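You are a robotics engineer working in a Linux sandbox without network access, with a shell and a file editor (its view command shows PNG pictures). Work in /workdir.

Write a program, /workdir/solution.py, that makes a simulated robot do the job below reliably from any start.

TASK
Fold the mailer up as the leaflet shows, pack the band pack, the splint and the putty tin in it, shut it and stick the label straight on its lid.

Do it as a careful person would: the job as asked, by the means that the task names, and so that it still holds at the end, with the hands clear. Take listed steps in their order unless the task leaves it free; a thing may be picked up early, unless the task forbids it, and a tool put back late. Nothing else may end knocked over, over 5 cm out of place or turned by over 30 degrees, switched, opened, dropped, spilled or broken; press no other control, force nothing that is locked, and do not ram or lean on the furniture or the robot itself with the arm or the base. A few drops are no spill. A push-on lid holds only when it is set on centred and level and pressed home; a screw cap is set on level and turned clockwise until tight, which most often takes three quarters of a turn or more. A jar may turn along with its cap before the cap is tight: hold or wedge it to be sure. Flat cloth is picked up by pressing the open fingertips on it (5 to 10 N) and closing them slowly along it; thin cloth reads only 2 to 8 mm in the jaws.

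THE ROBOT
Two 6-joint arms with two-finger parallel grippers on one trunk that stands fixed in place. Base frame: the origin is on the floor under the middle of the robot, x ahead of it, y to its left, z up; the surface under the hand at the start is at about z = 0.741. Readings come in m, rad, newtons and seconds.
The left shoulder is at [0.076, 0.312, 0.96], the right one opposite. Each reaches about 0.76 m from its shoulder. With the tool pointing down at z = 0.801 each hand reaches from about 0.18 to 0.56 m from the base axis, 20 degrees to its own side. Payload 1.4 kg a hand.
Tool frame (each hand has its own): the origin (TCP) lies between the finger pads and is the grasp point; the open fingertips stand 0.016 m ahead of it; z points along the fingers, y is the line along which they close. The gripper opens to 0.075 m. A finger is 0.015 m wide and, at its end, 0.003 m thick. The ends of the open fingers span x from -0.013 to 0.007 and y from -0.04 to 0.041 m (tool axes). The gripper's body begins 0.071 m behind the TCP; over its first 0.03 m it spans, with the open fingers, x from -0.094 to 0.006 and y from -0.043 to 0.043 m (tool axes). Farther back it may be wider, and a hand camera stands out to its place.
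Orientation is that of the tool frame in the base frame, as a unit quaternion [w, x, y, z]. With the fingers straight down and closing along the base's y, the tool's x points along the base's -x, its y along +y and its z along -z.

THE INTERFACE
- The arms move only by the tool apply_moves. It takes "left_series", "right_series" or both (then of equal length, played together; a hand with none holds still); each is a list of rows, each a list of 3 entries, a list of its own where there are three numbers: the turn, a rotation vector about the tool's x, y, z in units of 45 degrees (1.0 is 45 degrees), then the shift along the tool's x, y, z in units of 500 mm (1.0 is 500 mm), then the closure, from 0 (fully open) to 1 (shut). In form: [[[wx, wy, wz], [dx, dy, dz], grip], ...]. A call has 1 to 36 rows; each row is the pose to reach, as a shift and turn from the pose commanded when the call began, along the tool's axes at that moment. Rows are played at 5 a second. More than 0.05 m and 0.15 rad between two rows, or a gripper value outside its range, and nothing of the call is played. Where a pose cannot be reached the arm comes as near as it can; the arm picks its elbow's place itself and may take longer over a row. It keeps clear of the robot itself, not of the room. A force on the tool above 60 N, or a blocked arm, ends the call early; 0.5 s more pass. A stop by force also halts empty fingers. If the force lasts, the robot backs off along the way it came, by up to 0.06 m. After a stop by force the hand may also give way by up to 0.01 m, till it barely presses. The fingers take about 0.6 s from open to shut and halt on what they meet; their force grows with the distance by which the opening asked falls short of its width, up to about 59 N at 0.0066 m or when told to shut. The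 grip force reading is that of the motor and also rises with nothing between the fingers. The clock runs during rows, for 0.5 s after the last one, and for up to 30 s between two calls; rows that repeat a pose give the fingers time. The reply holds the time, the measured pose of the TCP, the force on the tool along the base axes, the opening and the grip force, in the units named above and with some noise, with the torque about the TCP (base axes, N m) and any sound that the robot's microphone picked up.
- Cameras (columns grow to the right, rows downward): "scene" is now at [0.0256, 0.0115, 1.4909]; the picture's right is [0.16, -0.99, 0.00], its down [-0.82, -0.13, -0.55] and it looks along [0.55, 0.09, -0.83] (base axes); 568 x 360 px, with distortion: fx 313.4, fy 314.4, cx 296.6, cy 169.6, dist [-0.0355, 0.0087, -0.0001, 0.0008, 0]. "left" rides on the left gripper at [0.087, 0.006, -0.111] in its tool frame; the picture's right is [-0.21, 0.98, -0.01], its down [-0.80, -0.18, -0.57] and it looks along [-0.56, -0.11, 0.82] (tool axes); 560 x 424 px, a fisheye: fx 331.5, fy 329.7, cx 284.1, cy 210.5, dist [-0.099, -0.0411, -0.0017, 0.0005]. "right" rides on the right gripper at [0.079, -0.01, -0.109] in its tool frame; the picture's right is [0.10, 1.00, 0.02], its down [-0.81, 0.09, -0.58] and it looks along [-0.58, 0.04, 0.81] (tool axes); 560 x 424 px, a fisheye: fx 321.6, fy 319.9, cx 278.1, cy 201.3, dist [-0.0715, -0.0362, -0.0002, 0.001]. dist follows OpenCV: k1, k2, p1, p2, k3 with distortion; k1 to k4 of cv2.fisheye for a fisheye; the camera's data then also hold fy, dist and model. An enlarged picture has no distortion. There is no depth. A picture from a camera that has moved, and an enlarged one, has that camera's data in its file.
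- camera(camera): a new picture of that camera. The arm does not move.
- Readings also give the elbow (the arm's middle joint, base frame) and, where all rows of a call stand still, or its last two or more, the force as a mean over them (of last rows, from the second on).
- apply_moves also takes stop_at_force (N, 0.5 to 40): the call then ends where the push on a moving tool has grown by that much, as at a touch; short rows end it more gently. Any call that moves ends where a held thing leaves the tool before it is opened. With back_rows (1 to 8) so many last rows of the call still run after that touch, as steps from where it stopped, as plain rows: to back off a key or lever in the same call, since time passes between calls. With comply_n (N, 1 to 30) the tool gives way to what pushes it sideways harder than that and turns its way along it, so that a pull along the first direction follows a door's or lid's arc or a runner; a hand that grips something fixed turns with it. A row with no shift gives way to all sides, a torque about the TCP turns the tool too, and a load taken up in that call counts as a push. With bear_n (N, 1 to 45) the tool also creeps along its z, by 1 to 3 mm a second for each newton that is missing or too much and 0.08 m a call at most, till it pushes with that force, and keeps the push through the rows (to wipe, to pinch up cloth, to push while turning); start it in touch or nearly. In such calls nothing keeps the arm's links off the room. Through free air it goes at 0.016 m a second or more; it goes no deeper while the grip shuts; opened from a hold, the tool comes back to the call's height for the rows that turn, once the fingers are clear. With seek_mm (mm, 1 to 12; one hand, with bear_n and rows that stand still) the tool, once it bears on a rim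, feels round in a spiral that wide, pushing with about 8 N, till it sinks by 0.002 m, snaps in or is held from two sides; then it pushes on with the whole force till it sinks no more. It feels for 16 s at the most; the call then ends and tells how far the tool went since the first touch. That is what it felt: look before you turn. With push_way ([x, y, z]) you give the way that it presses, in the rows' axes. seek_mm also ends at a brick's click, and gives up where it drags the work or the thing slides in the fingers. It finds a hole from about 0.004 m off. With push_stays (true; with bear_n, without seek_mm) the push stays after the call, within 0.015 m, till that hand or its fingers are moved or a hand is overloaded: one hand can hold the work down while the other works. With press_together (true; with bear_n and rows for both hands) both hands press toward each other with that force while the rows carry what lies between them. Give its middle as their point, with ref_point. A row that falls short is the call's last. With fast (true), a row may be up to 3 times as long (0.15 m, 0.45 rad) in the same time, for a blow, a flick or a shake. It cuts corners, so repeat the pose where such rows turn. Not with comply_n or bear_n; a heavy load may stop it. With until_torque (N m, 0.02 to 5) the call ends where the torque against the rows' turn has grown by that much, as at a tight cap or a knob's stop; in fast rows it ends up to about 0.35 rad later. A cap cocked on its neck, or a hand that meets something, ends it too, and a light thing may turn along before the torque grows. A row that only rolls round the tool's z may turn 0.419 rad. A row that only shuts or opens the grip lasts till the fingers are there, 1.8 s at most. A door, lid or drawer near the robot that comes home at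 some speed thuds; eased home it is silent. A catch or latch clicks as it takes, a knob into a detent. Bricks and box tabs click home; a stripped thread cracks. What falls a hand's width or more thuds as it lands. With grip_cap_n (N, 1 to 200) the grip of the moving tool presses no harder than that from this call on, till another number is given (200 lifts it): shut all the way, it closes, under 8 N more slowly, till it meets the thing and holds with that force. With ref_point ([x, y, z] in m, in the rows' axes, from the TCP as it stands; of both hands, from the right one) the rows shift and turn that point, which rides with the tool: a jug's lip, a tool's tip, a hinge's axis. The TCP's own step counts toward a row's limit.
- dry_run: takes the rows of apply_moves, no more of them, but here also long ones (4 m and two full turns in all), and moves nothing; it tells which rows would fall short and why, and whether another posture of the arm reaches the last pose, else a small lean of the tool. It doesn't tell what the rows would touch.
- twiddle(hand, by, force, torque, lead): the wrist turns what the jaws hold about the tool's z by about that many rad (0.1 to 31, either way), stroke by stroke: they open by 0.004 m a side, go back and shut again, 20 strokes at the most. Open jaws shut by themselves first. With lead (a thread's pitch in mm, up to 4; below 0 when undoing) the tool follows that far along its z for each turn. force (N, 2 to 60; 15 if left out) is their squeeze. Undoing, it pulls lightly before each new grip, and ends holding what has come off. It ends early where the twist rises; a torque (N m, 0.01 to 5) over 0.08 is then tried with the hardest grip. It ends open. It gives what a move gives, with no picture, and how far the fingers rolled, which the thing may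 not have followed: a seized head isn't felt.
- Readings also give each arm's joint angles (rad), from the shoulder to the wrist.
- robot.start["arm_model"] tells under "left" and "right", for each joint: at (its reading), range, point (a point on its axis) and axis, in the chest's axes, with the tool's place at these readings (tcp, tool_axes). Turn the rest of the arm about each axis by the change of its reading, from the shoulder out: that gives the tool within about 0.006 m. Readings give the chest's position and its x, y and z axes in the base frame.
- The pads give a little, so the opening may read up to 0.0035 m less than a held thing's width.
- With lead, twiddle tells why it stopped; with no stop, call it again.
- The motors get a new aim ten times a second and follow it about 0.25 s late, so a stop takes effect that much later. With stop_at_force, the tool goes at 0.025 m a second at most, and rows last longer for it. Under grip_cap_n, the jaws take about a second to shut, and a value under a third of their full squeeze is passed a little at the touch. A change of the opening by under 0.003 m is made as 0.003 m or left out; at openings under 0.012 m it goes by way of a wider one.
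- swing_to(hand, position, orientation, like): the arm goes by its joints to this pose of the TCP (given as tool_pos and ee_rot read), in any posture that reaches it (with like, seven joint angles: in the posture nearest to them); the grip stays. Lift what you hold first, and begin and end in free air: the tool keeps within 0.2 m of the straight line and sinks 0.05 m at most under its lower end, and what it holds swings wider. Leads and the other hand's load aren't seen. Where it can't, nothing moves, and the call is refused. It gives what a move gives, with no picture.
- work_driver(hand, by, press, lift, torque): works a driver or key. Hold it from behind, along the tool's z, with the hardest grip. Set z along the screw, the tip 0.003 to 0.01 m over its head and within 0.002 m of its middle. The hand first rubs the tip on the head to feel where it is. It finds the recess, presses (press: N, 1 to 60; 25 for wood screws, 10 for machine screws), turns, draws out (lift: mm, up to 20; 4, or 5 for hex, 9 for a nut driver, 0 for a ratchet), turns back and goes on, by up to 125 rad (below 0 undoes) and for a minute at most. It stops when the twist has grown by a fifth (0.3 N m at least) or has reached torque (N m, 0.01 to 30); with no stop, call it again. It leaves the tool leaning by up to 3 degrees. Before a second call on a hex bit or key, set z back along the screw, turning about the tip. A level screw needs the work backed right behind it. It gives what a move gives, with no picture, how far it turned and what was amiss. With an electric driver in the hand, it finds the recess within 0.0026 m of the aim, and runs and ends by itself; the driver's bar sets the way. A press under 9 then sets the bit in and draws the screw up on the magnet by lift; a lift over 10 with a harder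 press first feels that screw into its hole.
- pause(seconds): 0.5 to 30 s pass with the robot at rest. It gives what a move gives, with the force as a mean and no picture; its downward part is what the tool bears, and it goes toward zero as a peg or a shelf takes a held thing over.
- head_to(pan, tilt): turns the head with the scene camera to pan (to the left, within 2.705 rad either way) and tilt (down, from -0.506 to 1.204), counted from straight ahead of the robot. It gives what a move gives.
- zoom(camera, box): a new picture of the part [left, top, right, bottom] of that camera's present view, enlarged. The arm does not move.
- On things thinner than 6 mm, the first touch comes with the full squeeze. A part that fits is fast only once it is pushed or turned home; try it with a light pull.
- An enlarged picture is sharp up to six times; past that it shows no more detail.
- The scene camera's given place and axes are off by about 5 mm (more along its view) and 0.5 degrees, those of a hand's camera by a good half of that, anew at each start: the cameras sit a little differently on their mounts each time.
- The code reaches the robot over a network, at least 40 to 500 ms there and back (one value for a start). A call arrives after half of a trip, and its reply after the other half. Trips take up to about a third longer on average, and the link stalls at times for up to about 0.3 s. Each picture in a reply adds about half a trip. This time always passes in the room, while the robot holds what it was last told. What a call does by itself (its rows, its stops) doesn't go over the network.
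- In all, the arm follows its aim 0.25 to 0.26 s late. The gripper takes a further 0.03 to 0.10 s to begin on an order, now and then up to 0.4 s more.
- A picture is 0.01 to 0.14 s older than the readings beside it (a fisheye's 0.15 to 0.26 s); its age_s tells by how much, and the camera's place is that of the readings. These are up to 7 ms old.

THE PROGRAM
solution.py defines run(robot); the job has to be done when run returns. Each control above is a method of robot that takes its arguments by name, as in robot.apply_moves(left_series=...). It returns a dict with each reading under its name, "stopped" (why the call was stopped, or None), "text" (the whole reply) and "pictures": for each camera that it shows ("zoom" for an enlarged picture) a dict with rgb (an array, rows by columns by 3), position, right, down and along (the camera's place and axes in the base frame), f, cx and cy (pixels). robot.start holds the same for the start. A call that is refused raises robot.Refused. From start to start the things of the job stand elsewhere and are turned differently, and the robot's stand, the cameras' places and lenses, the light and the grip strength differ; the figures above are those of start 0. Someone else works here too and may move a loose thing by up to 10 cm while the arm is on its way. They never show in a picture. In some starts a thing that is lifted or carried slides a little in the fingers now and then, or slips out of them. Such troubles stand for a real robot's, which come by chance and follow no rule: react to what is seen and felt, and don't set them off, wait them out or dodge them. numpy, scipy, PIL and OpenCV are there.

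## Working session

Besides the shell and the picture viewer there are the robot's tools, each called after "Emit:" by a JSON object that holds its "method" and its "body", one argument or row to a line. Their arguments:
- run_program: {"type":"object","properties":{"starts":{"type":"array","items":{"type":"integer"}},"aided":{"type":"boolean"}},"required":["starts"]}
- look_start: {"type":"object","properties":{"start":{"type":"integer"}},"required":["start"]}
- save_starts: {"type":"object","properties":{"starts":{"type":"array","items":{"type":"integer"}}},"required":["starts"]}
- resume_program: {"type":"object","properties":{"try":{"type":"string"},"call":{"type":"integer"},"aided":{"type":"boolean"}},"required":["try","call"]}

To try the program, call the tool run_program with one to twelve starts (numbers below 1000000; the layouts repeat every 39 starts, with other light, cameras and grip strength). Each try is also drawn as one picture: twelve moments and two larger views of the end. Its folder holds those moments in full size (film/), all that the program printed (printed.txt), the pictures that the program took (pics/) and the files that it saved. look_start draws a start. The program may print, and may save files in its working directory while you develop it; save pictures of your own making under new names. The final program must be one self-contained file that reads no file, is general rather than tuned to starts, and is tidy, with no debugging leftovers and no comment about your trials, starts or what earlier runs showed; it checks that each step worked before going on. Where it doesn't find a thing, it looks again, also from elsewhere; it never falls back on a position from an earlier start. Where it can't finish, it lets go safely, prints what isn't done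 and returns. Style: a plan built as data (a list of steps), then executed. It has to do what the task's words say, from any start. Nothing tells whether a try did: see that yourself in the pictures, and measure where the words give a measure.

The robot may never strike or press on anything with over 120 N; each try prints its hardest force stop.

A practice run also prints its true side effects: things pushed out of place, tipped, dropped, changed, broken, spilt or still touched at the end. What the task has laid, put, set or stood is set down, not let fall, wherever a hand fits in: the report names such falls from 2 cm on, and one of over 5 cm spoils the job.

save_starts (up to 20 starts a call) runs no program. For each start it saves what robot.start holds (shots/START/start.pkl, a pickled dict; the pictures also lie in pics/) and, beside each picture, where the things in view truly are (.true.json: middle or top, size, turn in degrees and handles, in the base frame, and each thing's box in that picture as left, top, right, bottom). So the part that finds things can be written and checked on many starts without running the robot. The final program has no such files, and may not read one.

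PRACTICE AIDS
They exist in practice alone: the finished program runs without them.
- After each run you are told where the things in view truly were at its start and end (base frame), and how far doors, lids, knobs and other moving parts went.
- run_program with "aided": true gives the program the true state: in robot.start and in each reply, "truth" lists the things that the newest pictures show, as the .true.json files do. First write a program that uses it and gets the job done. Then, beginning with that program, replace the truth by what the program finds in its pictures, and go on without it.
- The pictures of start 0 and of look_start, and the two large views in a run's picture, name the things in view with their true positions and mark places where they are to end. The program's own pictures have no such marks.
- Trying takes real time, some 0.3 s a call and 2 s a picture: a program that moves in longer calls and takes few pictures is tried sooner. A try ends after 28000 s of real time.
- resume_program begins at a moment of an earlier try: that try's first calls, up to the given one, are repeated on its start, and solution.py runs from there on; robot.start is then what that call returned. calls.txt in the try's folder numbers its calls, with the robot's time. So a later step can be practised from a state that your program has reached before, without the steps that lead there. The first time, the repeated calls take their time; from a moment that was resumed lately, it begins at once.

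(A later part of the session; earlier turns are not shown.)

```bash
cd /workdir && cat src/motion.py
```

```text
# ---------------------------------------------------------------- keeping clear

FULL_OPENING = 75 * MM


def arm_balls(hand, q):
    """Balls that cover an arm from its upper arm to its wrist: centres and radii."""
    _, points, lines = forward(hand, q)
    shoulder, elbow, knuckle, wrist = (points[..., j, :] for j in (1, 2, 3, 4))
    crook = elbow + 0.055 * unit(np.cross(knuckle - elbow, lines[..., 2, :]))
    centres = [wrist - 0.01 * lines[..., 4, :], wrist - 0.07 * lines[..., 4, :], knuckle]
    centres += [knuckle + (crook - knuckle) * s for s in (0.25, 0.5, 0.75, 1)] + [elbow, (shoulder + 2 * elbow) / 3]
    return np.stack(centres, -2), np.array([44, 46, 54, 40, 40, 45, 50, 58, 52]) * MM


def gripper_balls(T, closure):
    half = (1 - closure) * FULL_OPENING / 2 / MM
    balls = [(-44, 0, -115, 40), (86, 0, -122, 20), (50, 0, -122, 12), (15, 0, -122, 12)]
    for s in (-1, 1):
        balls += [(x, s * max(20, half + 10), -70, 33) for x in (-15, -72)]
        balls += [(-20, s * half, -32, 28), (-3, s * half, 2, 14)]
    balls = np.array(balls) * MM
    return apply(T, balls[:, :3]), balls[:, 3]


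def whole_arm(hand, T, closure):
    """Balls for an arm and its gripper at one or more poses, in one list."""
    T = np.reshape(T, (-1, 4, 4))
    (a, ra), (b, rb) = arm_balls(hand, solve_arm(hand, T)[0]), gripper_balls(T, closure)
    return np.concatenate([a, b], 1).reshape(-1, 3), np.tile(np.concatenate([ra, rb]), len(T))


def from_gripper(x, y, z, closure):
    """Roughly how far points in the tool's frame are from the gripper, all in mm."""
    half = (1 - closure) * FULL_OPENING / 2 / MM
    out, ahead, wide = np.abs(y) - half, z - 16, np.abs(x + 44) - 51
    finger = np.maximum.reduce([-out, out - 27, 0.94 * (out - 2.5) + 0.35 * ahead, wide, ahead, -66 - z,
                                0.79 * ahead - 0.61 * (x + 7)])
    plate = np.maximum.reduce([wide, np.abs(y) - 43, np.abs(z + 76) - 14])
    motor = np.maximum(np.sqrt((x + 47) ** 2 + y ** 2) - 34, np.abs(z + 120) - 35)
    camera = np.sqrt((x - np.clip(x, -20, 86)) ** 2 + y ** 2 + (z + 122) ** 2) - np.clip(x / 4, 8, 20)
    return np.minimum.reduce([finger, plate, motor, camera]), np.sqrt(x ** 2 + out ** 2 + ahead ** 2)


def nearest(centres, radii, points, reach=0.0):
    """For each set of balls, its least distance from points (or from balls with the radii in reach)."""
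    flat, points = centres.reshape(-1, 3).astype(np.float32), points.astype(np.float32)
    squares = (flat ** 2).sum(1)[:, None] - 2 * flat @ points.T + (points ** 2).sum(1)
    least = (np.sqrt(np.maximum(squares, 0)) - np.float32(reach)).min(1)
    return (least.reshape(centres.shape[:2]) - radii).min(1)


class Room:
    """What one arm has to keep clear of: the table, points of things, the other arm and the robot's trunk."""

    def __init__(self, arm, table, points, other):
        self.arm, self.hand, self.load, self.table, self.points, self.other = arm, arm.hand, arm.load, table, points, other

    def from_other_arm(self, T, closure):
        (arm, arm_radii), (tool, tool_radii) = arm_balls(self.hand, solve_arm(self.hand, T)[0]), gripper_balls(T, closure)
        return nearest(np.concatenate([arm, tool], 1), np.concatenate([arm_radii, tool_radii]), *self.other)

    def from_robot(self, T, closure):
        """The least gap to the other arm and the trunk. The robot guards its trunk by the poses that it reads."""
        q = self.arm.read_joints(T)
        parts = np.concatenate([apply(forward(self.hand, q)[0], np.array([(-44, 0, -85), (86, 0, -122)]) * MM),
                                arm_balls(self.hand, q)[0][:, [0, 2, 3, 4]]], 1)
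        trunk = np.maximum(parts[..., 0] - (0.225, 0.182, 0.185, 0.205, 0.2, 0.195), parts[..., 2] - 0.96).min(1)
        return np.minimum(self.from_other_arm(T, closure), trunk) - self.arm.wariness

    def clearance(self, T, closure, touching=False):
        """The least gap at each pose. A touching tool is forgiven what is close to its fingertips."""
        arm, arm_radii = arm_balls(self.hand, solve_arm(self.hand, T)[0])
        half = (1 - closure) * FULL_OPENING / 2 / MM
        corners = [(x, s * y, z) for x in (7, -95) for s in (-1, 1) for y, z in ((half + 27, -50), (43, -66))]
        corners += [(104, 0, -118), (90, 0, -104)] + ([] if touching else [(0, -half, 17), (0, half, 17)])
        gaps = np.minimum(apply(T, np.array(corners) * MM)[..., 2].min(1), (arm[..., 2] - arm_radii).min(1))
        gaps -= self.table + CARD
        gaps = np.minimum(gaps, self.from_robot(T, closure))
        left = np.flatnonzero(gaps > -0.02) if len(self.points) else []
        for first in range(0, len(left), 100):
            some = left[first:first + 100]
            back = inverse(T[some]).astype(np.float32) / np.float32(MM)
            x, y, z = np.moveaxis(back[:, :3, :3] @ self.points.T.astype(np.float32) + back[:, :3, 3:], 1, 0)
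            away, from_tips = from_gripper(x, y, z, closure)
            if touching:
                away += np.maximum(0, 16 - 0.3 * from_tips)
            gaps[some] = np.minimum.reduce([gaps[some], away.min(1) * MM,
                                            nearest(arm[some, :6], arm_radii[:6], self.points)])
        if self.load and len(self.points) and not touching:
            gaps = np.minimum(gaps, nearest(T[:, None, :3, 3], self.load, self.points))
        return gaps

    def route(self, start, goal, closure, random):
        """Joint vectors of a free way between two poses."""
        ends = np.array([start, goal])
        end_joints, end_gaps = solve_arm(self.hand, ends)[0], self.clearance(ends, closure)
        weights = np.array([0.4, 0.4, 0.3, 0.2, 0.2, 0.12])

        def free(a, b, margin):
            q = np.linspace(a, b, 3 + int(np.linalg.norm((b - a) * weights) / 0.012))
            off_ends = np.linalg.norm((q[:, None] - end_joints) * weights, axis=2)
            wanted = np.minimum(margin, (end_gaps - 0.002 + 0.08 * off_ends).min(1))
            return np.all(self.clearance(forward(self.hand, q)[0], closure) >= wanted)

        if free(*end_joints, 0.015):
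            return end_joints
        for count, spread, margin in ((60, 0.05, 0.015), (200, 0.09, 0.015), (300, 0.04, 0.008), (400, 0.1, 0.004)):
            shares = np.clip(random.uniform(-0.5, 1.5, (count, 1)), 0, 1)
            T = forward(self.hand, end_joints[0] + shares * (end_joints[1] - end_joints[0]))[0]
            T[:, :3, 3] += (random.normal(0, 0.5, (count, 3)) + random.uniform(0, 2.5, (count, 1)) * EZ
                            - random.uniform(0, 1.5, (count, 1)) * T[:, :3, 2]) * spread
            T[:, :3, :3] = T[:, :3, :3] @ rot(random.normal(0, 2 * spread, (count, 3)))
            q, room = solve_arm(self.hand, T)
            nodes = np.vstack([end_joints, q[(room > 0.05) & (self.clearance(T, closure) > margin)]])
            lengths = np.linalg.norm((nodes[:, None] - nodes) * weights, axis=2) + 0.01
            lengths[0, 1] = lengths[1, 0] = 0
            tried = set()
            for _ in range(150):
                before = dijkstra(lengths, indices=1, return_predecessors=True)[1]
                if before[0] < 0:
                    break
                way = [0]
                while way[-1] != 1:
                    way.append(before[way[-1]])
                for a, b in zip(way, way[1:]):
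                    if (a, b) not in tried and not free(nodes[a], nodes[b], margin):
                        lengths[a, b] = lengths[b, a] = 0
                        for node in {a, b} - {0, 1}:
                            lengths[node] *= 1.15
                            lengths[:, node] *= 1.15
                        break
                    tried.add((a, b))
                else:
                    return nodes[way]
        raise Trouble(f"the {self.hand} hand has no free way")


def _turns():
    """Tool orientations spread over all that point down or sideways."""
    turns = []
    for tilt, count in ((0, 1), (12, 8), (24, 12), (35, 16), (45, 24), (54, 24), (66, 24), (78, 24), (90, 24)):
        for lean in np.arange(count) * 2 * math.pi / count:
            tip_over = rot(tilt * DEG * np.array([math.cos(lean), math.sin(lean), 0]))
            turns += [tip_over @ rot(EZ * heading * DEG) @ axes(-EZ, EX) for heading in range(0, 360, 15)]
    return np.array(turns)


TURNS = _turns()


@dataclass
class Stop:
    """A station of a stroke: the tool poses that would do there, in the work's frame, and what each costs."""

    poses: np.ndarray
    costs: np.ndarray
    angles: dict = field(default_factory=dict)  # the mailer's creases by then
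    force: tuple = (0, 0, 0)  # to push with
    at: tuple = TIP  # the point of the tool that pushes
    without: tuple = ()  # what may be brushed
    closure: float = 1.0
    speed: float = 0.07  # of the way to it
    grasps: np.ndarray = None  # for each pose, the tool's turn on what it holds
    swing: float = 42  # how far the tool may turn on the way to it


def closure_for(opening):
    return 1 - opening * MM / FULL_OPENING


def touch(point, normal=None, like=None, finger=None, turns=TURNS, **more):
    """A stop with the fingertips at a point (mm), lying on a surface with this normal.

    like gives each orientation a cost. Of open fingers, the one that lies toward finger is meant.
    """
    costs = like(turns) if like else np.zeros(len(turns))
    turns, costs = turns[np.isfinite(costs)], costs[np.isfinite(costs)]
    place, thickness = np.asarray(point) * MM - turns @ TIP, 2.5 * MM
    if finger is not None:
        thickness /= 2
        half = (1 - more["closure"]) * FULL_OPENING / 2 + thickness
        place -= turns[:, :, 1] * (half * np.sign(turns[:, :, 1] @ finger))[:, None]
    if normal is not None:
        place += np.outer(np.abs(normal @ turns) @ [8 * MM, thickness, 0], normal)
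    return Stop(pose(turns, place), costs, **more)


def either(stops, dislike=1.0):
    """One stop with the poses of several; the earlier ones are liked better."""
    return replace(stops[0], grasps=None, poses=np.vstack([stop.poses for stop in stops]),
                   costs=np.concatenate([stop.costs + dislike * k for k, stop in enumerate(stops)]))


def near(axis, way, degrees, both_ways=False):
    """A liking for orientations with a tool axis (0, 1, 2) along a way, or either way; none beyond so many degrees."""
    def cost(turns):
        cosine = turns[:, :, axis] @ unit(way)
        off = np.arccos(np.clip(np.abs(cosine) if both_ways else cosine, -1, 1)) / (degrees * DEG)
        return np.where(off < 1, off ** 2, np.inf)
    return cost


def both(*likings):
    return lambda turns: sum(liking(turns) for liking in likings)


def plan_stroke(frame, stops, rooms):
    """A pose for each stop, such that the arm stays in reach, keeps clear and turns little; with their cost."""
    trail, total, last, last_grasps = [], None, None, None
    for stop, room in zip(stops, rooms):
        T = frame @ stop.poses
        q, reach = solve_arm(room.hand, T)
        cost = stop.costs + 0.1 * q[:, 4] ** 4 + 6 * np.minimum(0, SIDE[room.hand] * T[:, 1, 2]) ** 2
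        if np.any(stop.force):
            pushed = pushing(room.hand, T, frame[:3, :3] @ stop.force, stop.at)
            reach = np.minimum(reach, solve_arm(room.hand, pushed)[1])
            cost += (gap(T, pushed)[0] / 0.12) ** 2
        cost += np.where(reach > 0.04, (np.maximum(0, 0.3 - reach) / 0.2) ** 2, np.inf)
        kept = np.flatnonzero(np.isfinite(cost))
        before = np.zeros(len(kept), int)
        if last is not None and len(kept):
            cosine = (T[kept, :3, :3].reshape(-1, 9) @ last.reshape(-1, 9).T - 1) / 2
            ways = np.where(cosine > math.cos(stop.swing * DEG), 8 * (1 - cosine) * (42 / stop.swing) ** 2 + total, np.inf)
            if stop.grasps is not None and last_grasps is not None:
                ways += np.abs(stop.grasps[kept, None] - last_grasps)
            cost[kept] += ways.min(1)
            before, kept = ways.argmin(1)[np.isfinite(cost[kept])], kept[np.isfinite(cost[kept])]
        gaps = room.clearance(T[kept], stop.closure, touching=True) if len(kept) else np.zeros(0)
        if np.any(stop.force) and len(kept):
            gaps = np.minimum(gaps, room.from_robot(pushed[kept], stop.closure))
        cost = cost[kept] + (np.maximum(0, 0.014 - gaps) / 0.006) ** 2
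        best = [k for k in np.argsort(cost)[:500] if gaps[k] > 0]
        if not best:
            lack = "no room" if len(kept) else "no reach"
            raise Trouble(f"the {room.hand} hand has {lack} at stop {len(trail)} of its stroke")
        total, chosen = cost[best], kept[best]
        last, last_grasps = T[chosen, :3, :3], None if stop.grasps is None else stop.grasps[chosen]
        trail.append((T[chosen], before[best]))
    poses, k = [], 0
    for T, before in reversed(trail):
        poses.append(T[k])
        k = before[k]
    return np.array(poses[::-1]), float(total[0])


# ---------------------------------------------------------------- moving

class Arm:
    """One arm: what it was told, what it reads, and how its true pose differs from the read one."""

    # wrist zeros, turn and shift of the base, sag of four joints, play of two, turn and shift of the camera
    USUAL = np.array([0] * 9 + [0.0005, 0.0002, 0.0005, 0.0003, 0.0025, 0.0015] + [0] * 6, float)
    SPREAD = np.array([0.04] * 3 + [0.011] * 3 + [0.009] * 3 + [0.0003, 0.0003, 0.002, 0.001, 0.0015, 0.001]
                      + [0.005] * 3 + [0.003] * 3)

    def __init__(self, hand, start):
        self.hand = hand
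        self.errors = self.USUAL
        self.load = 0.0  # radius of what it carries
        self.wariness = 0.0  # a wider berth for the robot itself, after it has balked
        self.update(start)
        self.closure = float(np.clip(1 - self.opening / FULL_OPENING, 0, 1))
        self.told = self.sent = self.read
        self.trend = np.zeros(6)
        self.mount = inverse(self.read) @ View(start["pictures"][hand]).given

    def update(self, reply):
        self.read = read_pose(reply, self.hand)
        self.opening = reply[self.hand + "_opening"]
        self.force = np.array(reply[self.hand + "_contact_force"])

    def send(self, read):
        """The pose to send for a wanted reading: each joint is led by as much as its friction holds it back."""
        before, q = solve_arm(self.hand, np.array([self.told, read]))[0]
        self.trend = np.clip(self.trend + (q - before) / 0.004, -1, 1)
        self.told, self.sent = read, forward(self.hand, q + JOINT_LAG * self.trend)[0]
        return self.sent

    @staticmethod
    def _bend(torques, errors):
        bend = np.zeros_like(torques)
        bend[..., 3:] += errors[:3]
        bend[..., 1:5] += errors[9:13] * torques[..., 1:5]
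        bend[..., 3:5] += errors[13:15] * np.tanh(torques[..., 3:5] / 0.1)
        return bend

    def _base(self, errors):
        return pose(None, errors[6:9]) @ about(ARM_BASE[self.hand], errors[3:6])

    def true_at(self, q, torques, errors):
        return self._base(errors) @ forward(self.hand, q + self._bend(torques, errors))[0]

    def to_true(self, read):
        q = solve_arm(self.hand, read)[0]
        return self.true_at(q, gravity_torques(self.hand, q), self.errors)

    def read_joints(self, true):
        q = solve_arm(self.hand, inverse(self._base(self.errors)) @ true)[0]
        return np.clip(q - self._bend(gravity_torques(self.hand, q), self.errors), JOINT_LOW + 0.02, JOINT_HIGH - 0.02)

    def to_read(self, true):
        return forward(self.hand, self.read_joints(true))[0]

    def camera_mount(self, errors=None):
        errors = self.errors if errors is None else errors
        return self.mount @ pose(rot(errors[15:18]), errors[18:21])

    @property
    def at(self):
        return self.to_true(self.read)

    @property
    def aim(self):
        return self.to_true(self.told)


class Rig:
    """The robot, moved by true poses of its tools."""

    def __init__(self, robot):
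        self.robot = robot
        self.arms = {hand: Arm(hand, robot.start) for hand in HANDS}
        self.reply = robot.start
        self.heard = ""

    def note(self, reply):
        self.reply = reply
        self.heard += reply["text"]
        for arm in self.arms.values():
            arm.update(reply)
        return reply

    def wait(self, seconds=0.5):
        self.note(self.robot.pause(seconds=seconds))

    def come_to_rest(self, hand):
        """After a stop, makes the commanded pose known again: it becomes the one that is read."""
        arm, read = self.arms[hand], self.arms[hand].read
        with contextlib.suppress(self.robot.Refused):
            self.note(self.robot.swing_to(hand=hand, position=read[:3, 3].tolist(), orientation=quaternion(read),
                                          like=reading_from_joints(hand, solve_arm(hand, read)[0])))
        arm.told = arm.sent = read

    def move(self, paths, speed=0.1, **options):
        """Plays paths of equal length together: {hand: [pose or (pose, closure), ...]}."""
        return self.play(self.rows_along({hand: [(self.arms[hand].to_read(goal[0]), goal[1]) if isinstance(goal, tuple)
                                                 else (self.arms[hand].to_read(goal), None) for goal in path]
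                                          for hand, path in paths.items()}, speed), **options)

    def rows_along(self, paths, speed):
        rows = {hand: [] for hand in paths}
        last = {hand: (self.arms[hand].told, self.arms[hand].closure) for hand in paths}
        for goals, pace in zip(zip(*paths.values()), np.broadcast_to(speed, len(next(iter(paths.values()))))):
            goals = {hand: (T, last[hand][1] if closure is None else closure) for hand, (T, closure) in zip(paths, goals)}
            gaps = np.array([gap(last[hand][0], goals[hand][0]) for hand in paths])
            count = max(1, math.ceil(5 * np.max(gaps / [pace, 0.5]) - 0.05))
            shares = np.arange(1, count + 1) / count
            for hand in paths:
                (A, a), (B, b) = last[hand], goals[hand]
                rows[hand] += zip(blend(A, B, shares), a + (b - a) * shares)
            last = goals
        return rows

    def follow(self, hand, joints, closure):
        """Goes through joint vectors as briskly as rows allow."""
        q = np.vstack([np.linspace(a, b, 200) for a, b in zip(joints, joints[1:])])
        T = forward(hand, q)[0]
        shifts, turns = gap(T[:-1], T[1:])
        rows = np.cumsum(np.maximum(shifts / 0.033, turns / 0.105))
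        count = max(1, math.ceil(rows[-1]))
        chosen = np.searchsorted(rows, rows[-1] * np.arange(1, count + 1) / count - 1e-9) + 1
        return self.play({hand: [(read, closure) for read in self.arms[hand].to_read(T[chosen])]})

    def play(self, rows, slips=4, **options):
        """Plays rows of read poses and closures; tells whether all were played to the full.

        Card that only brushes both fingers stops the robot like a lost thing: so many such slips are passed over.
        """
        total = len(next(iter(rows.values())))
        size = math.ceil(total / math.ceil(total / 36))
        for first in range(0, total, size):
            series, before = {}, {hand: dict(vars(self.arms[hand])) for hand in rows}
            for hand, steps in rows.items():
                arm, steps = self.arms[hand], steps[first:first + size]
                moves = inverse(arm.sent) @ np.array([arm.send(T) for T, _ in steps])
                series[hand + "_series"] = [[(rotvec(T[:3, :3]) / (45 * DEG)).tolist(), (T[:3, 3] / 0.5).tolist(),
                                             float(np.clip(closure, 0, 1))] for T, (_, closure) in zip(moves, steps)]
                arm.closure = steps[-1][1]
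            try:
                reply = self.note(self.robot.apply_moves(**series, **options))
            except self.robot.Refused as refusal:
                for hand in rows:
                    vars(self.arms[hand]).update(before[hand])
                raise Trouble(f"a move was refused: {refusal}") from refusal
            if not reply["stopped"] and "out of reach" not in reply["text"]:
                continue
            for arm in self.arms.values():
                arm.wariness += 0.008 * bool(re.search("would meet|near the", reply["text"]) and arm.wariness < 0.02)
            wanted = {hand: [(arm.told, arm.closure)] for hand, arm in self.arms.items()}
            slipped = re.search(r"row (\d+).*left the tool", reply["text"])
            for hand in HANDS if slipped else rows:
                if reply["stopped"] or f"{hand} hand out of reach" in reply["text"]:
                    self.come_to_rest(hand)
            if not (slipped and slips):
                return False
            rest = {hand: steps[min(first + int(slipped[1]), total) - 1:] for hand, steps in rows.items()}
            wanted.update({hand: steps[:1] for hand, steps in rest.items()})
            return self.play(self.rows_along(wanted, 0.16), slips - 1) and self.play(rest, slips - 1, **options)
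        return True

    def grip(self, hand, closure, **options):
        return self.play({hand: [(self.arms[hand].told, closure)] * 2}, **options)
```

```bash
cd /workdir && cat v.sh && for s in 41 46; do echo == $s; W=220 sh v.sh 120_start$s 78 130 | head -60; done
```

```text
# sh v.sh RUN FROMCALL TOCALL [grep -v pattern]: compact log
awk -v a=$2 -v b=$3 '/^STEP/{n=$3; gsub(/[^0-9]/,"",n); p=(n+0>=a && n+0<b)} p' /workdir/runs/$1/log.txt | grep -vE "${4:-^@}" | sed -E 's/ err\[[^]]*\] -?[0-9.]+ c\[9[0-9]\] [0-9]+s//; s/ cpu [0-9]+//; s/\[[0-9]+s\] //; s/ 7[345][0-9]\]/]/g; s/ o0 / /g; s/ of its stroke//' | tr -s ' ' | cut -c1-${W:-190}
== 41
STEP [103s #80] prise up the front wall (0)
 CARRY putty tin [599 229] -3 to [384 456] -0
 SEEN [356 -15] -85 |
 ITEM putty tin [387 451] -3 err[-5 -2] 60.3 size[52 52 19] [54 54 18] tilt 0 in [-462 69 0] 83
 MOVED splint [-37 23 0] -21 
 HOOK splint [670 163] 51 to [670 163] 51
 SEEN [356 -15] -85 |
 ITEM splint [633 186] 31 err[-5 1] 0.4 size[67 39 17] [65 39 19] tilt 0 in [-178 293 0] 117
 CARRY splint [633 186] 31 to [524 456] 0
 SEEN [356 -15] -85 |
 ITEM splint [525 452] 0 err[-5 0] 0.2 size[66 39 17] [65 39 19] tilt 0 in [-452 207 0] 86
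 >> stopped in row 12 (right hand): the force on the tool passed its limit at 79 N (the readings are from after the stop); the commanded pose is now the measured one slide
PRINT Could not prise up the front wall: a hand was stopped in its stroke @slide.
 SEEN [352 -22] -84 |
== 46
STEP [115s #79] prise up the front wall (0)
 >> stopped in row 14 (left hand): the force on the tool passed its limit at 81 N (the readings are from after the stop); the commanded pose is now the measured one slide
PRINT Could not prise up the front wall: a hand was stopped in its stroke @slide.
 SEEN [348 75] -96 |
STEP [144s #96] prise up the front wall (1)
 >> stopped in row 13 (left hand): the force on the tool passed its limit at 70 N (the readings are from after the stop); the commanded pose is now the measured one slide
PRINT Could not prise up the front wall: a hand was stopped in its stroke @slide.
 SEEN [347 78] -96 |
STEP [174s #113] prise up the front wall (2)
 6/6 lag[44 33 -1][12 13 1]: l tip[-168 -77 1] z[-2 1 -9] F[-17 -11 34] o1 r tip[172 122 0] z[-4 -1 -8] F[0 -6 1] 
 SLIDE 3 to [389 44] -89, got to [389 44] -89
 SEEN [352 62] -95 |
 6/6 lag[28 29 -0][12 10 1]: l tip[-169 -77 1] z[-1 1 -9] F[-15 -11 31] o1 r tip[158 114 0] z[-4 -1 -8] F[-0 -3 -0] 
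 SLIDE 3 to [389 44] -89, got to [389 44] -89
 SEEN [352 33] -100 |
 6/6 lag[-10 -15 -7][20 9 -2]: l tip[-154 -51 8] z[0 2 -9] F[-1 1 0] r tip[110 126 3] z[-2 -1 -9] F[3 -6 2] 
 SLIDE 3 to [389 44] -89, got to [389 44] -89
 SEEN [374 28] -95 |
 10/10 lag[-1 -69 -33]: l tip[33 -0 92] z[6 3 -6] F[-1 -0 -2] o75 r tip[61 1 -2] z[-6 -2 -6] F[1 3 24] 
 10/10 lag[-2 -69 -32]: l tip[34 -0 91] z[6 3 -6] F[-2 -2 -0] o75 r tip[62 2 -2] z[-6 -2 -7] F[-1 4 23] 
 SEEN [378 27] -97 |
```

```bash
cd /workdir && W=240 sh v.sh 120_start46 130 300 | head -40; echo; W=240 sh v.sh 120_start41 130 300 | head -30; grep -n "passed its limit" runs/120_*/log.txt | sed -E 's/\(the readings.*one//' | cut -c1-170; sed -n 80,96p runs/120_start46/calls.txt | cut -c1-200
```

```text
STEP [298s #166] prise up the front wall (3)
 10/10 lag[-4 -55 -28]: l tip[36 -14 87] z[6 2 -6] F[0 -1 -0] o75 r tip[60 5 -1] z[-5 -2 -7] F[-1 3 23] 
 10/10 lag[-4 -55 -28]: l tip[36 -14 87] z[6 2 -6] F[-1 -4 -0] o75 r tip[61 5 -1] z[-5 -2 -7] F[0 1 25] 
 SEEN [378 27] -97 |
STEP [342s #181] prise up the front wall (4)
 10/10 lag[-4 -62 -31]: l tip[36 -7 90] z[6 2 -6] F[-1 -2 1] o75 r tip[61 6 -1] z[-5 -2 -8] F[-1 5 24] 
 10/10 lag[-3 -64 -32]: l tip[35 -5 91] z[6 2 -6] F[-2 -2 0] o75 r tip[61 7 -1] z[-5 -2 -8] F[-0 4 24] 
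 SEEN [380 26] -97 | Rbe=3
END [388s #196] real 499
PRINT Not done: prise up the front wall; lift the front wall; prise up the lid; lift the lid; stand the back wall up; stand the front wall up; turn in the left back ear; turn in the left front ear; turn in the right back ear; turn in the ri

STEP [195s #141] prise up the front wall (1)
 >> stopped in row 13 (right hand): the force on the tool passed its limit at 80 N (the readings are from after the stop); the commanded pose is now the measured one slide
PRINT Could not prise up the front wall: a hand was stopped in its stroke @slide.
 SEEN [349 -28] -82 |
STEP [221s #158] prise up the front wall (2)
 >> stopped in row 15 (right hand): the force on the tool passed its limit at 67 N (the readings are from after the stop); the commanded pose is now the measured one slide
PRINT Could not prise up the front wall: a hand was stopped in its stroke @slide.
 SEEN [358 -30] -86 |
STEP [249s #175] prise up the front wall (3)
 >> stopped in row 14 (right hand): the force on the tool passed its limit at 66 N (the readings are from after the stop); the commanded pose is now the measured one slide
PRINT Could not prise up the front wall: a hand was stopped in its stroke @slide.
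 SEEN [357 -31] -85 |
STEP [276s #192] prise up the front wall (4)
 >> stopped in row 12 (right hand): the force on the tool passed its limit at 78 N (the readings are from after the stop); the commanded pose is now the measured one slide
PRINT Could not prise up the front wall: a hand was stopped in its stroke @slide.
 SEEN [357 -31] -85 |
END [302s #209] real 346
PRINT Not done: prise up the front wall; lift the front wall; prise up the lid; lift the lid; stand the back wall up; stand the front wall up; turn in the left back ear; turn in the left front ear; turn in the right back ear; turn in the ri
runs/120_start39/log.txt:17:   >> [174s] stopped in row 16 (right hand): the force on the tool passed its limit at 60 N   slide
runs/120_start39/log.txt:39:   >> [375s] stopped in row 16 (right hand): the force on the tool passed its limit at 63 N   slide
runs/120_start39/log.txt:170:   >> [1804s] stopped in row 1 (right hand): the force on the tool passed its limit at 84 N   lock_side
runs/120_start40/log.txt:70:   >> [921s] stopped in row 3 (left hand): the force on the tool passed its limit at 60 N  left hand out of reach, approached as far as the ar
runs/120_start41/log.txt:24:   >> [180s] stopped in row 12 (right hand): the force on the tool passed its limit at 79 N   slide
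runs/120_start41/log.txt:28:   >> [207s] stopped in row 13 (right hand): the force on the tool passed its limit at 80 N   slide
runs/120_start41/log.txt:32:   >> [234s] stopped in row 15 (right hand): the force on the tool passed its limit at 67 N   slide
runs/120_start41/log.txt:36:   >> [261s] stopped in row 14 (right hand): the force on the tool passed its limit at 66 N   slide
runs/120_start41/log.txt:40:   >> [287s] stopped in row 12 (right hand): the force on the tool passed its limit at 78 N   slide
runs/120_start46/log.txt:14:   >> [128s] stopped in row 14 (left hand): the force on the tool passed its limit at 81 N   slide
runs/120_start46/log.txt:18:   >> [157s] stopped in row 13 (left hand): the force on the tool passed its limit at 70 N   slide
runs/120_start62/log.txt:20:   >> [180s] stopped in row 17 (left hand): the force on the tool passed its limit at 67 N   slide
runs/120_start62/log.txt:24:   >> [212s] stopped in row 21 (left hand): the force on the tool passed its limit at 69 N   slide
runs/120_start62/log.txt:122:   >> [1333s] stopped in row 1 (right hand): the force on the tool passed its limit at 89 N   lock_side
runs/120_start66/log.txt:111:   >> [1114s] stopped in row 2 (right hand): the force on the tool passed its limit at 60 N   lock_side
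80 115.2 s zoom
81 115.6 s zoom
82 115.9 s zoom
83 120.6 s apply_moves
84 124.3 s apply_moves
85 127.8 s apply_moves
86 128.7 s swing_to
87 129.6 s swing_to
88 130.5 s swing_to
89 131.6 s apply_moves
90 133.1 s apply_moves
91 134.0 s swing_to
92 135.1 s apply_moves
93 136.9 s apply_moves
94 140.5 s apply_moves
95 144.0 s apply_moves
96 144.1 s zoom
```

```bash
cd /workdir && cat src/core.py | sed -n 95,262p
```

```text
    """Distance and angle between poses."""
    cosine = (np.sum(A[..., :3, :3] * B[..., :3, :3], axis=(-1, -2)) - 1) / 2
    return np.linalg.norm(A[..., :3, 3] - B[..., :3, 3], axis=-1), np.arccos(np.clip(cosine, -1, 1))


def wrap(angle, period=2 * math.pi):
    return (angle + period / 2) % period - period / 2


def along_outline(corners, step):
    """Points on a closed outline, and the outline's direction at each."""
    points, ways = [], []
    for a, b in zip(corners, np.roll(corners, -1, 0)):
        count = max(1, round(np.linalg.norm(b - a) / step))
        points.append(a + np.outer((np.arange(count) + 0.5) / count, b - a))
        ways.append(np.tile(unit(b - a), (count, 1)))
    return np.vstack(points), np.vstack(ways)


# ---------------------------------------------------------------- arms
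# Joint vectors: base yaw, shoulder, elbow, wrist pitch, wrist yaw, roll, with the same signs for both arms.

ARM_BASE = {"left": np.array([0.06, 0.3, 0.96]), "right": np.array([0.06, -0.3, 0.96])}
LINKS = np.array([[0.02, 0, 0], [0, 0, 0.264], [0.245, 0, 0.06], [0.074, 0, 0], [0, 0, 0], [0.1663, 0, -0.044]])
JOINT_AXES = np.array([EZ, EY, EY, EY, -EZ, EX])
JOINT_SKEWS = np.array([np.cross(np.eye(3), axis) for axis in JOINT_AXES])
FLANGE = np.array([[0.0, 0, 1], [0, 1, 0], [-1, 0, 0]])
JOINT_LOW = np.array([-2.5, -1.535, -1.535, -1.535, -1.535, -2.059])
JOINT_HIGH = np.array([2.5, 2.059, 1.483, 1.535, 1.535, 2.059])
JOINT_STIFFNESS = np.array([80.0, 80, 80, 10, 10, 10])
JOINT_LAG = np.array([0.003, 0.007, 0.005, 0.005, 0.006, 0.004])
TIP = (-1 * MM, 0, 16 * MM)
PALM = (7 * MM, 0, -62 * MM)


def reading_from_joints(hand, q):
    s = SIDE[hand]
    return [float(v) for v in (s * q[0], q[1], 0, q[2] + math.pi / 2, q[3], s * q[4] + math.pi / 2, s * q[5])]


def forward(hand, q):
    """The tool's pose, and a point on each joint's axis with that axis."""
    q = np.asarray(q, float)
    R, p = np.broadcast_to(np.eye(3), q.shape[:-1] + (3, 3)), np.broadcast_to(ARM_BASE[hand], q.shape[:-1] + (3,))
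    points, lines = [], []
    for j, skew in enumerate(JOINT_SKEWS):
        points.append(p)
        lines.append(R @ JOINT_AXES[j])
        angle = q[..., j, None, None]
        R = R @ (np.eye(3) + np.sin(angle) * skew + (1 - np.cos(angle)) * (skew @ skew))
        p = p + R @ LINKS[j]
    return pose(R @ FLANGE, p), np.stack(points, -2), np.stack(lines, -2)


def joint_room(q):
    return np.minimum(q - JOINT_LOW, JOINT_HIGH - q).min(-1)


def solve_arm(hand, T):
    """Joints for a tool pose, elbow up, and their least distance from a limit (below 0: out of reach)."""
    F = T[..., :3, :3] @ FLANGE.T
    x, y, z = np.moveaxis(T[..., :3, 3] - F @ LINKS[5] - ARM_BASE[hand], -1, 0)
    yaw = np.arctan2(y, x)
    c, s = np.cos(yaw)[..., None], np.sin(yaw)[..., None]
    ahead, across = c * F[..., 0, :] + s * F[..., 1, :], c * F[..., 1, :] - s * F[..., 0, :]
    side = -np.arcsin(np.clip(across[..., 0], -1, 1))
    pitch = np.arctan2(-F[..., 2, 0], ahead[..., 0])
    roll = np.arctan2(-across[..., 2], across[..., 1])
    r = np.hypot(x, y) - LINKS[0, 0] - LINKS[3, 0] * np.cos(pitch)
    h = z + LINKS[3, 0] * np.sin(pitch)
    upper, fore, span = LINKS[1, 2], math.hypot(LINKS[2, 0], LINKS[2, 2]), np.hypot(r, h)
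    bend = np.arccos(np.clip((span ** 2 - upper ** 2 - fore ** 2) / (2 * upper * fore), -1, 1))
    shoulder = np.arctan2(r, h) - np.arctan2(fore * np.sin(bend), upper + fore * np.cos(bend))
    elbow = bend - math.atan2(LINKS[2, 0], LINKS[2, 2])
    q = np.stack([yaw, shoulder, elbow, wrap(pitch - shoulder - elbow), side, roll], -1)
    return q, np.minimum(joint_room(q), 8 * (upper + fore - 0.005 - span))


def pushing(hand, T, force, at=TIP):
    """The pose to ask of the soft joints so that a point of the tool, stopped at T, pushes with this force."""
    q = solve_arm(hand, T)[0]
    _, points, lines = forward(hand, q)
    levers = np.cross(lines, apply(T, at)[..., None, :] - points)
    return forward(hand, q + (levers @ np.asarray(force, float)[..., None])[..., 0] / JOINT_STIFFNESS)[0]


def gravity_torques(hand, q):
    T, points, lines = forward(hand, q)
    middles = np.concatenate([(points[..., 1:4, :] + points[..., 2:5, :]) / 2, points[..., 4:5, :],
                              apply(T, [-0.044, 0, -0.095])[..., None, :]], -2)
    weights = -9.81 * np.triu(np.tile([1.24, 0.85, 0.46, 0.35, 0.6], (6, 1)), -1)
    moments = weights @ middles - weights.sum(1)[:, None] * points
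    return lines[..., 0] * moments[..., 1] - lines[..., 1] * moments[..., 0]


# ---------------------------------------------------------------- cameras

class View:
    """A picture with its camera's lens and place."""

    def __init__(self, data):
        self.rgb = cv2.GaussianBlur(np.asarray(data["rgb"], np.float32), (0, 0), 0.8)
        u, _, vt = np.linalg.svd(np.column_stack([data["right"], data["down"], data["along"]]))
        self.given = pose(u @ vt, data["position"])
        self.pose = self.given
        self.focal = np.array([data["f"], data.get("fy", data["f"])], float)
        self.centre = np.array([data["cx"], data["cy"]], float)
        self.model = data.get("model")
        self.dist = np.asarray(data.get("dist", np.zeros(5)), float)
        self.size = np.array(self.rgb.shape[1::-1])

    def project(self, points, place=None):
        T = self.pose if place is None else place
        c = (np.asarray(points, float) - T[:3, 3]) @ T[:3, :3]
        k = self.dist
        if self.model == "fisheye":
            r = np.hypot(c[..., 0], c[..., 1]) + 1e-12
            t = np.minimum(np.arctan2(r, c[..., 2]), 1.25)
            t2 = t * t
            xy = c[..., :2] * (t * (1 + t2 * (k[0] + t2 * (k[1] + t2 * (k[2] + t2 * k[3])))) / r)[..., None]
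        else:
            xy = c[..., :2] / np.maximum(c[..., 2:], 1e-3)
            if self.model:
                x, y = xy[..., 0], xy[..., 1]
                r2 = np.minimum(x * x + y * y, 3.0)
                g = 1 + r2 * (k[0] + r2 * (k[1] + r2 * k[4]))
                xy = np.stack([x * g + 2 * k[2] * x * y + k[3] * (r2 + 2 * x * x),
                               y * g + 2 * k[3] * x * y + k[2] * (r2 + 2 * y * y)], -1)
        return xy * self.focal + self.centre

    def rays(self, pixels):
        xy = (np.asarray(pixels, float) - self.centre) / self.focal
        k = self.dist
        if self.model == "fisheye":
            d = np.linalg.norm(xy, axis=-1, keepdims=True) + 1e-12
            t = np.linspace(0, 1.2, 240)
            t = np.interp(d, t * (1 + k[0] * t ** 2 + k[1] * t ** 4 + k[2] * t ** 6 + k[3] * t ** 8), t)
            c = np.concatenate([xy / d * np.sin(t), np.cos(t)], -1)
        else:
            if self.model:
                xy = cv2.undistortPoints(xy.reshape(-1, 1, 2), np.eye(3), k).reshape(xy.shape)
            c = np.concatenate([xy, np.ones_like(xy[..., :1])], -1)
            c /= np.linalg.norm(c, axis=-1, keepdims=True)
        return c @ self.pose[:3, :3].T

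    def on_plane(self, pixels, height):
        d, o = self.rays(pixels), self.pose[:3, 3]
        return o + d * ((height - o[2]) / np.minimum(d[..., 2:], -1e-3))

    def inside(self, pixels, border=2):
        return np.all((pixels >= border) & (pixels <= self.size - 1 - border), axis=-1)


def sample(image, pixels):
    """Values of an image at a grid of fractional pixels."""
    pixels = np.asarray(pixels, np.float32)
    return cv2.remap(image, pixels[..., 0], pixels[..., 1], cv2.INTER_LINEAR, borderMode=cv2.BORDER_REPLICATE)


def read_pose(reply, hand):
    w, x, y, z = reply[hand + "_ee_rot"]
    return pose(Rotation.from_quat([x, y, z, w]).as_matrix(), reply[hand + "_tool_pos"])


def quaternion(T):
    x, y, z, w = Rotation.from_matrix(T[:3, :3]).as_quat()
    return [float(w), float(x), float(y), float(z)]
```

```bash
cd /workdir && python3 tools/surv.py '120_*' && ls runs/120_start46 runs/120_start46/film && grep -h -i "edge" runs/120_*/log.txt | head -14
```

```text
39 leaf [643 60] [902 540] edge 0.305 -0.12
40 leaf [723 28] [882 540] edge 0.257 0.02
41 leaf [747 28] [878 540] edge 0.257 -0.01
42 leaf [695 -4] [946 524] edge 0.257 0.01
46 leaf [695 124] [810 540] edge 0.191 0.00
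51 leaf [663 324] [770 548] edge 0.290 -0.09
52 leaf [595 252] [726 540] edge 0.209 -0.06
57 leaf [575 220] [806 540] edge 0.185 -0.01
59 leaf [683 60] [826 540] edge 0.212 0.04
62 leaf [547 300] [698 540] edge 0.203 -0.01
66 leaf [675 124] [782 540] edge 0.188 0.00
77 leaf [583 172] [790 540] edge 0.194 -0.02
runs/120_start46:
calls.txt
film
film.png
log.txt
pics
printed.txt
snaps.pkl
solution.py

runs/120_start46/film:
00_0s.png
01_8s.png
02_21s.png
03_44s.png
04_69s.png
05_91s.png
06_124s.png
07_159s.png
08_200s.png
09_256s.png
10_330s.png
11_389s.png
  BLANK [404 -4 744] -87 err[-3 3] 0.4 dz3.5 edge 0.308 -0.11
  BLANK [415 -65 737] -66 err[3 -3] 0.1 dz-1.3 edge 0.260 0.03
  BLANK [356 -15 749] -85 err[-3 2] -0.3 dz0.7 edge 0.257 -0.01
  BLANK [409 -20 748] -125 err[1 -8] -0.0 dz1.4 edge 0.260 0.01
  BLANK [347 68 746] -96 err[3 1] -0.0 dz-1.9 edge 0.191 0.00
  BLANK [453 117 737] -84 err[3 -2] -0.1 dz2.5 edge 0.290 -0.09
  BLANK [451 73 743] 36 err[-3 8] 0.7 dz0.0 edge 0.212 -0.06
  BLANK [302 119 751] -98 err[-2 2] 0.1 dz4.2 edge 0.185 -0.01
  BLANK [313 79 739] -92 err[4 -1] -0.3 dz-2.8 edge 0.212 0.04
  BLANK [275 169 749] -92 err[9 -2] -0.2 dz1.6 edge 0.203 -0.01
  BLANK [420 25 750] 12 err[-0 0] 0.5 dz5.0 edge 0.188 0.00
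  BLANK [428 59 752] -93 err[-2 3] 0.0 dz3.7 edge 0.197 -0.02
```

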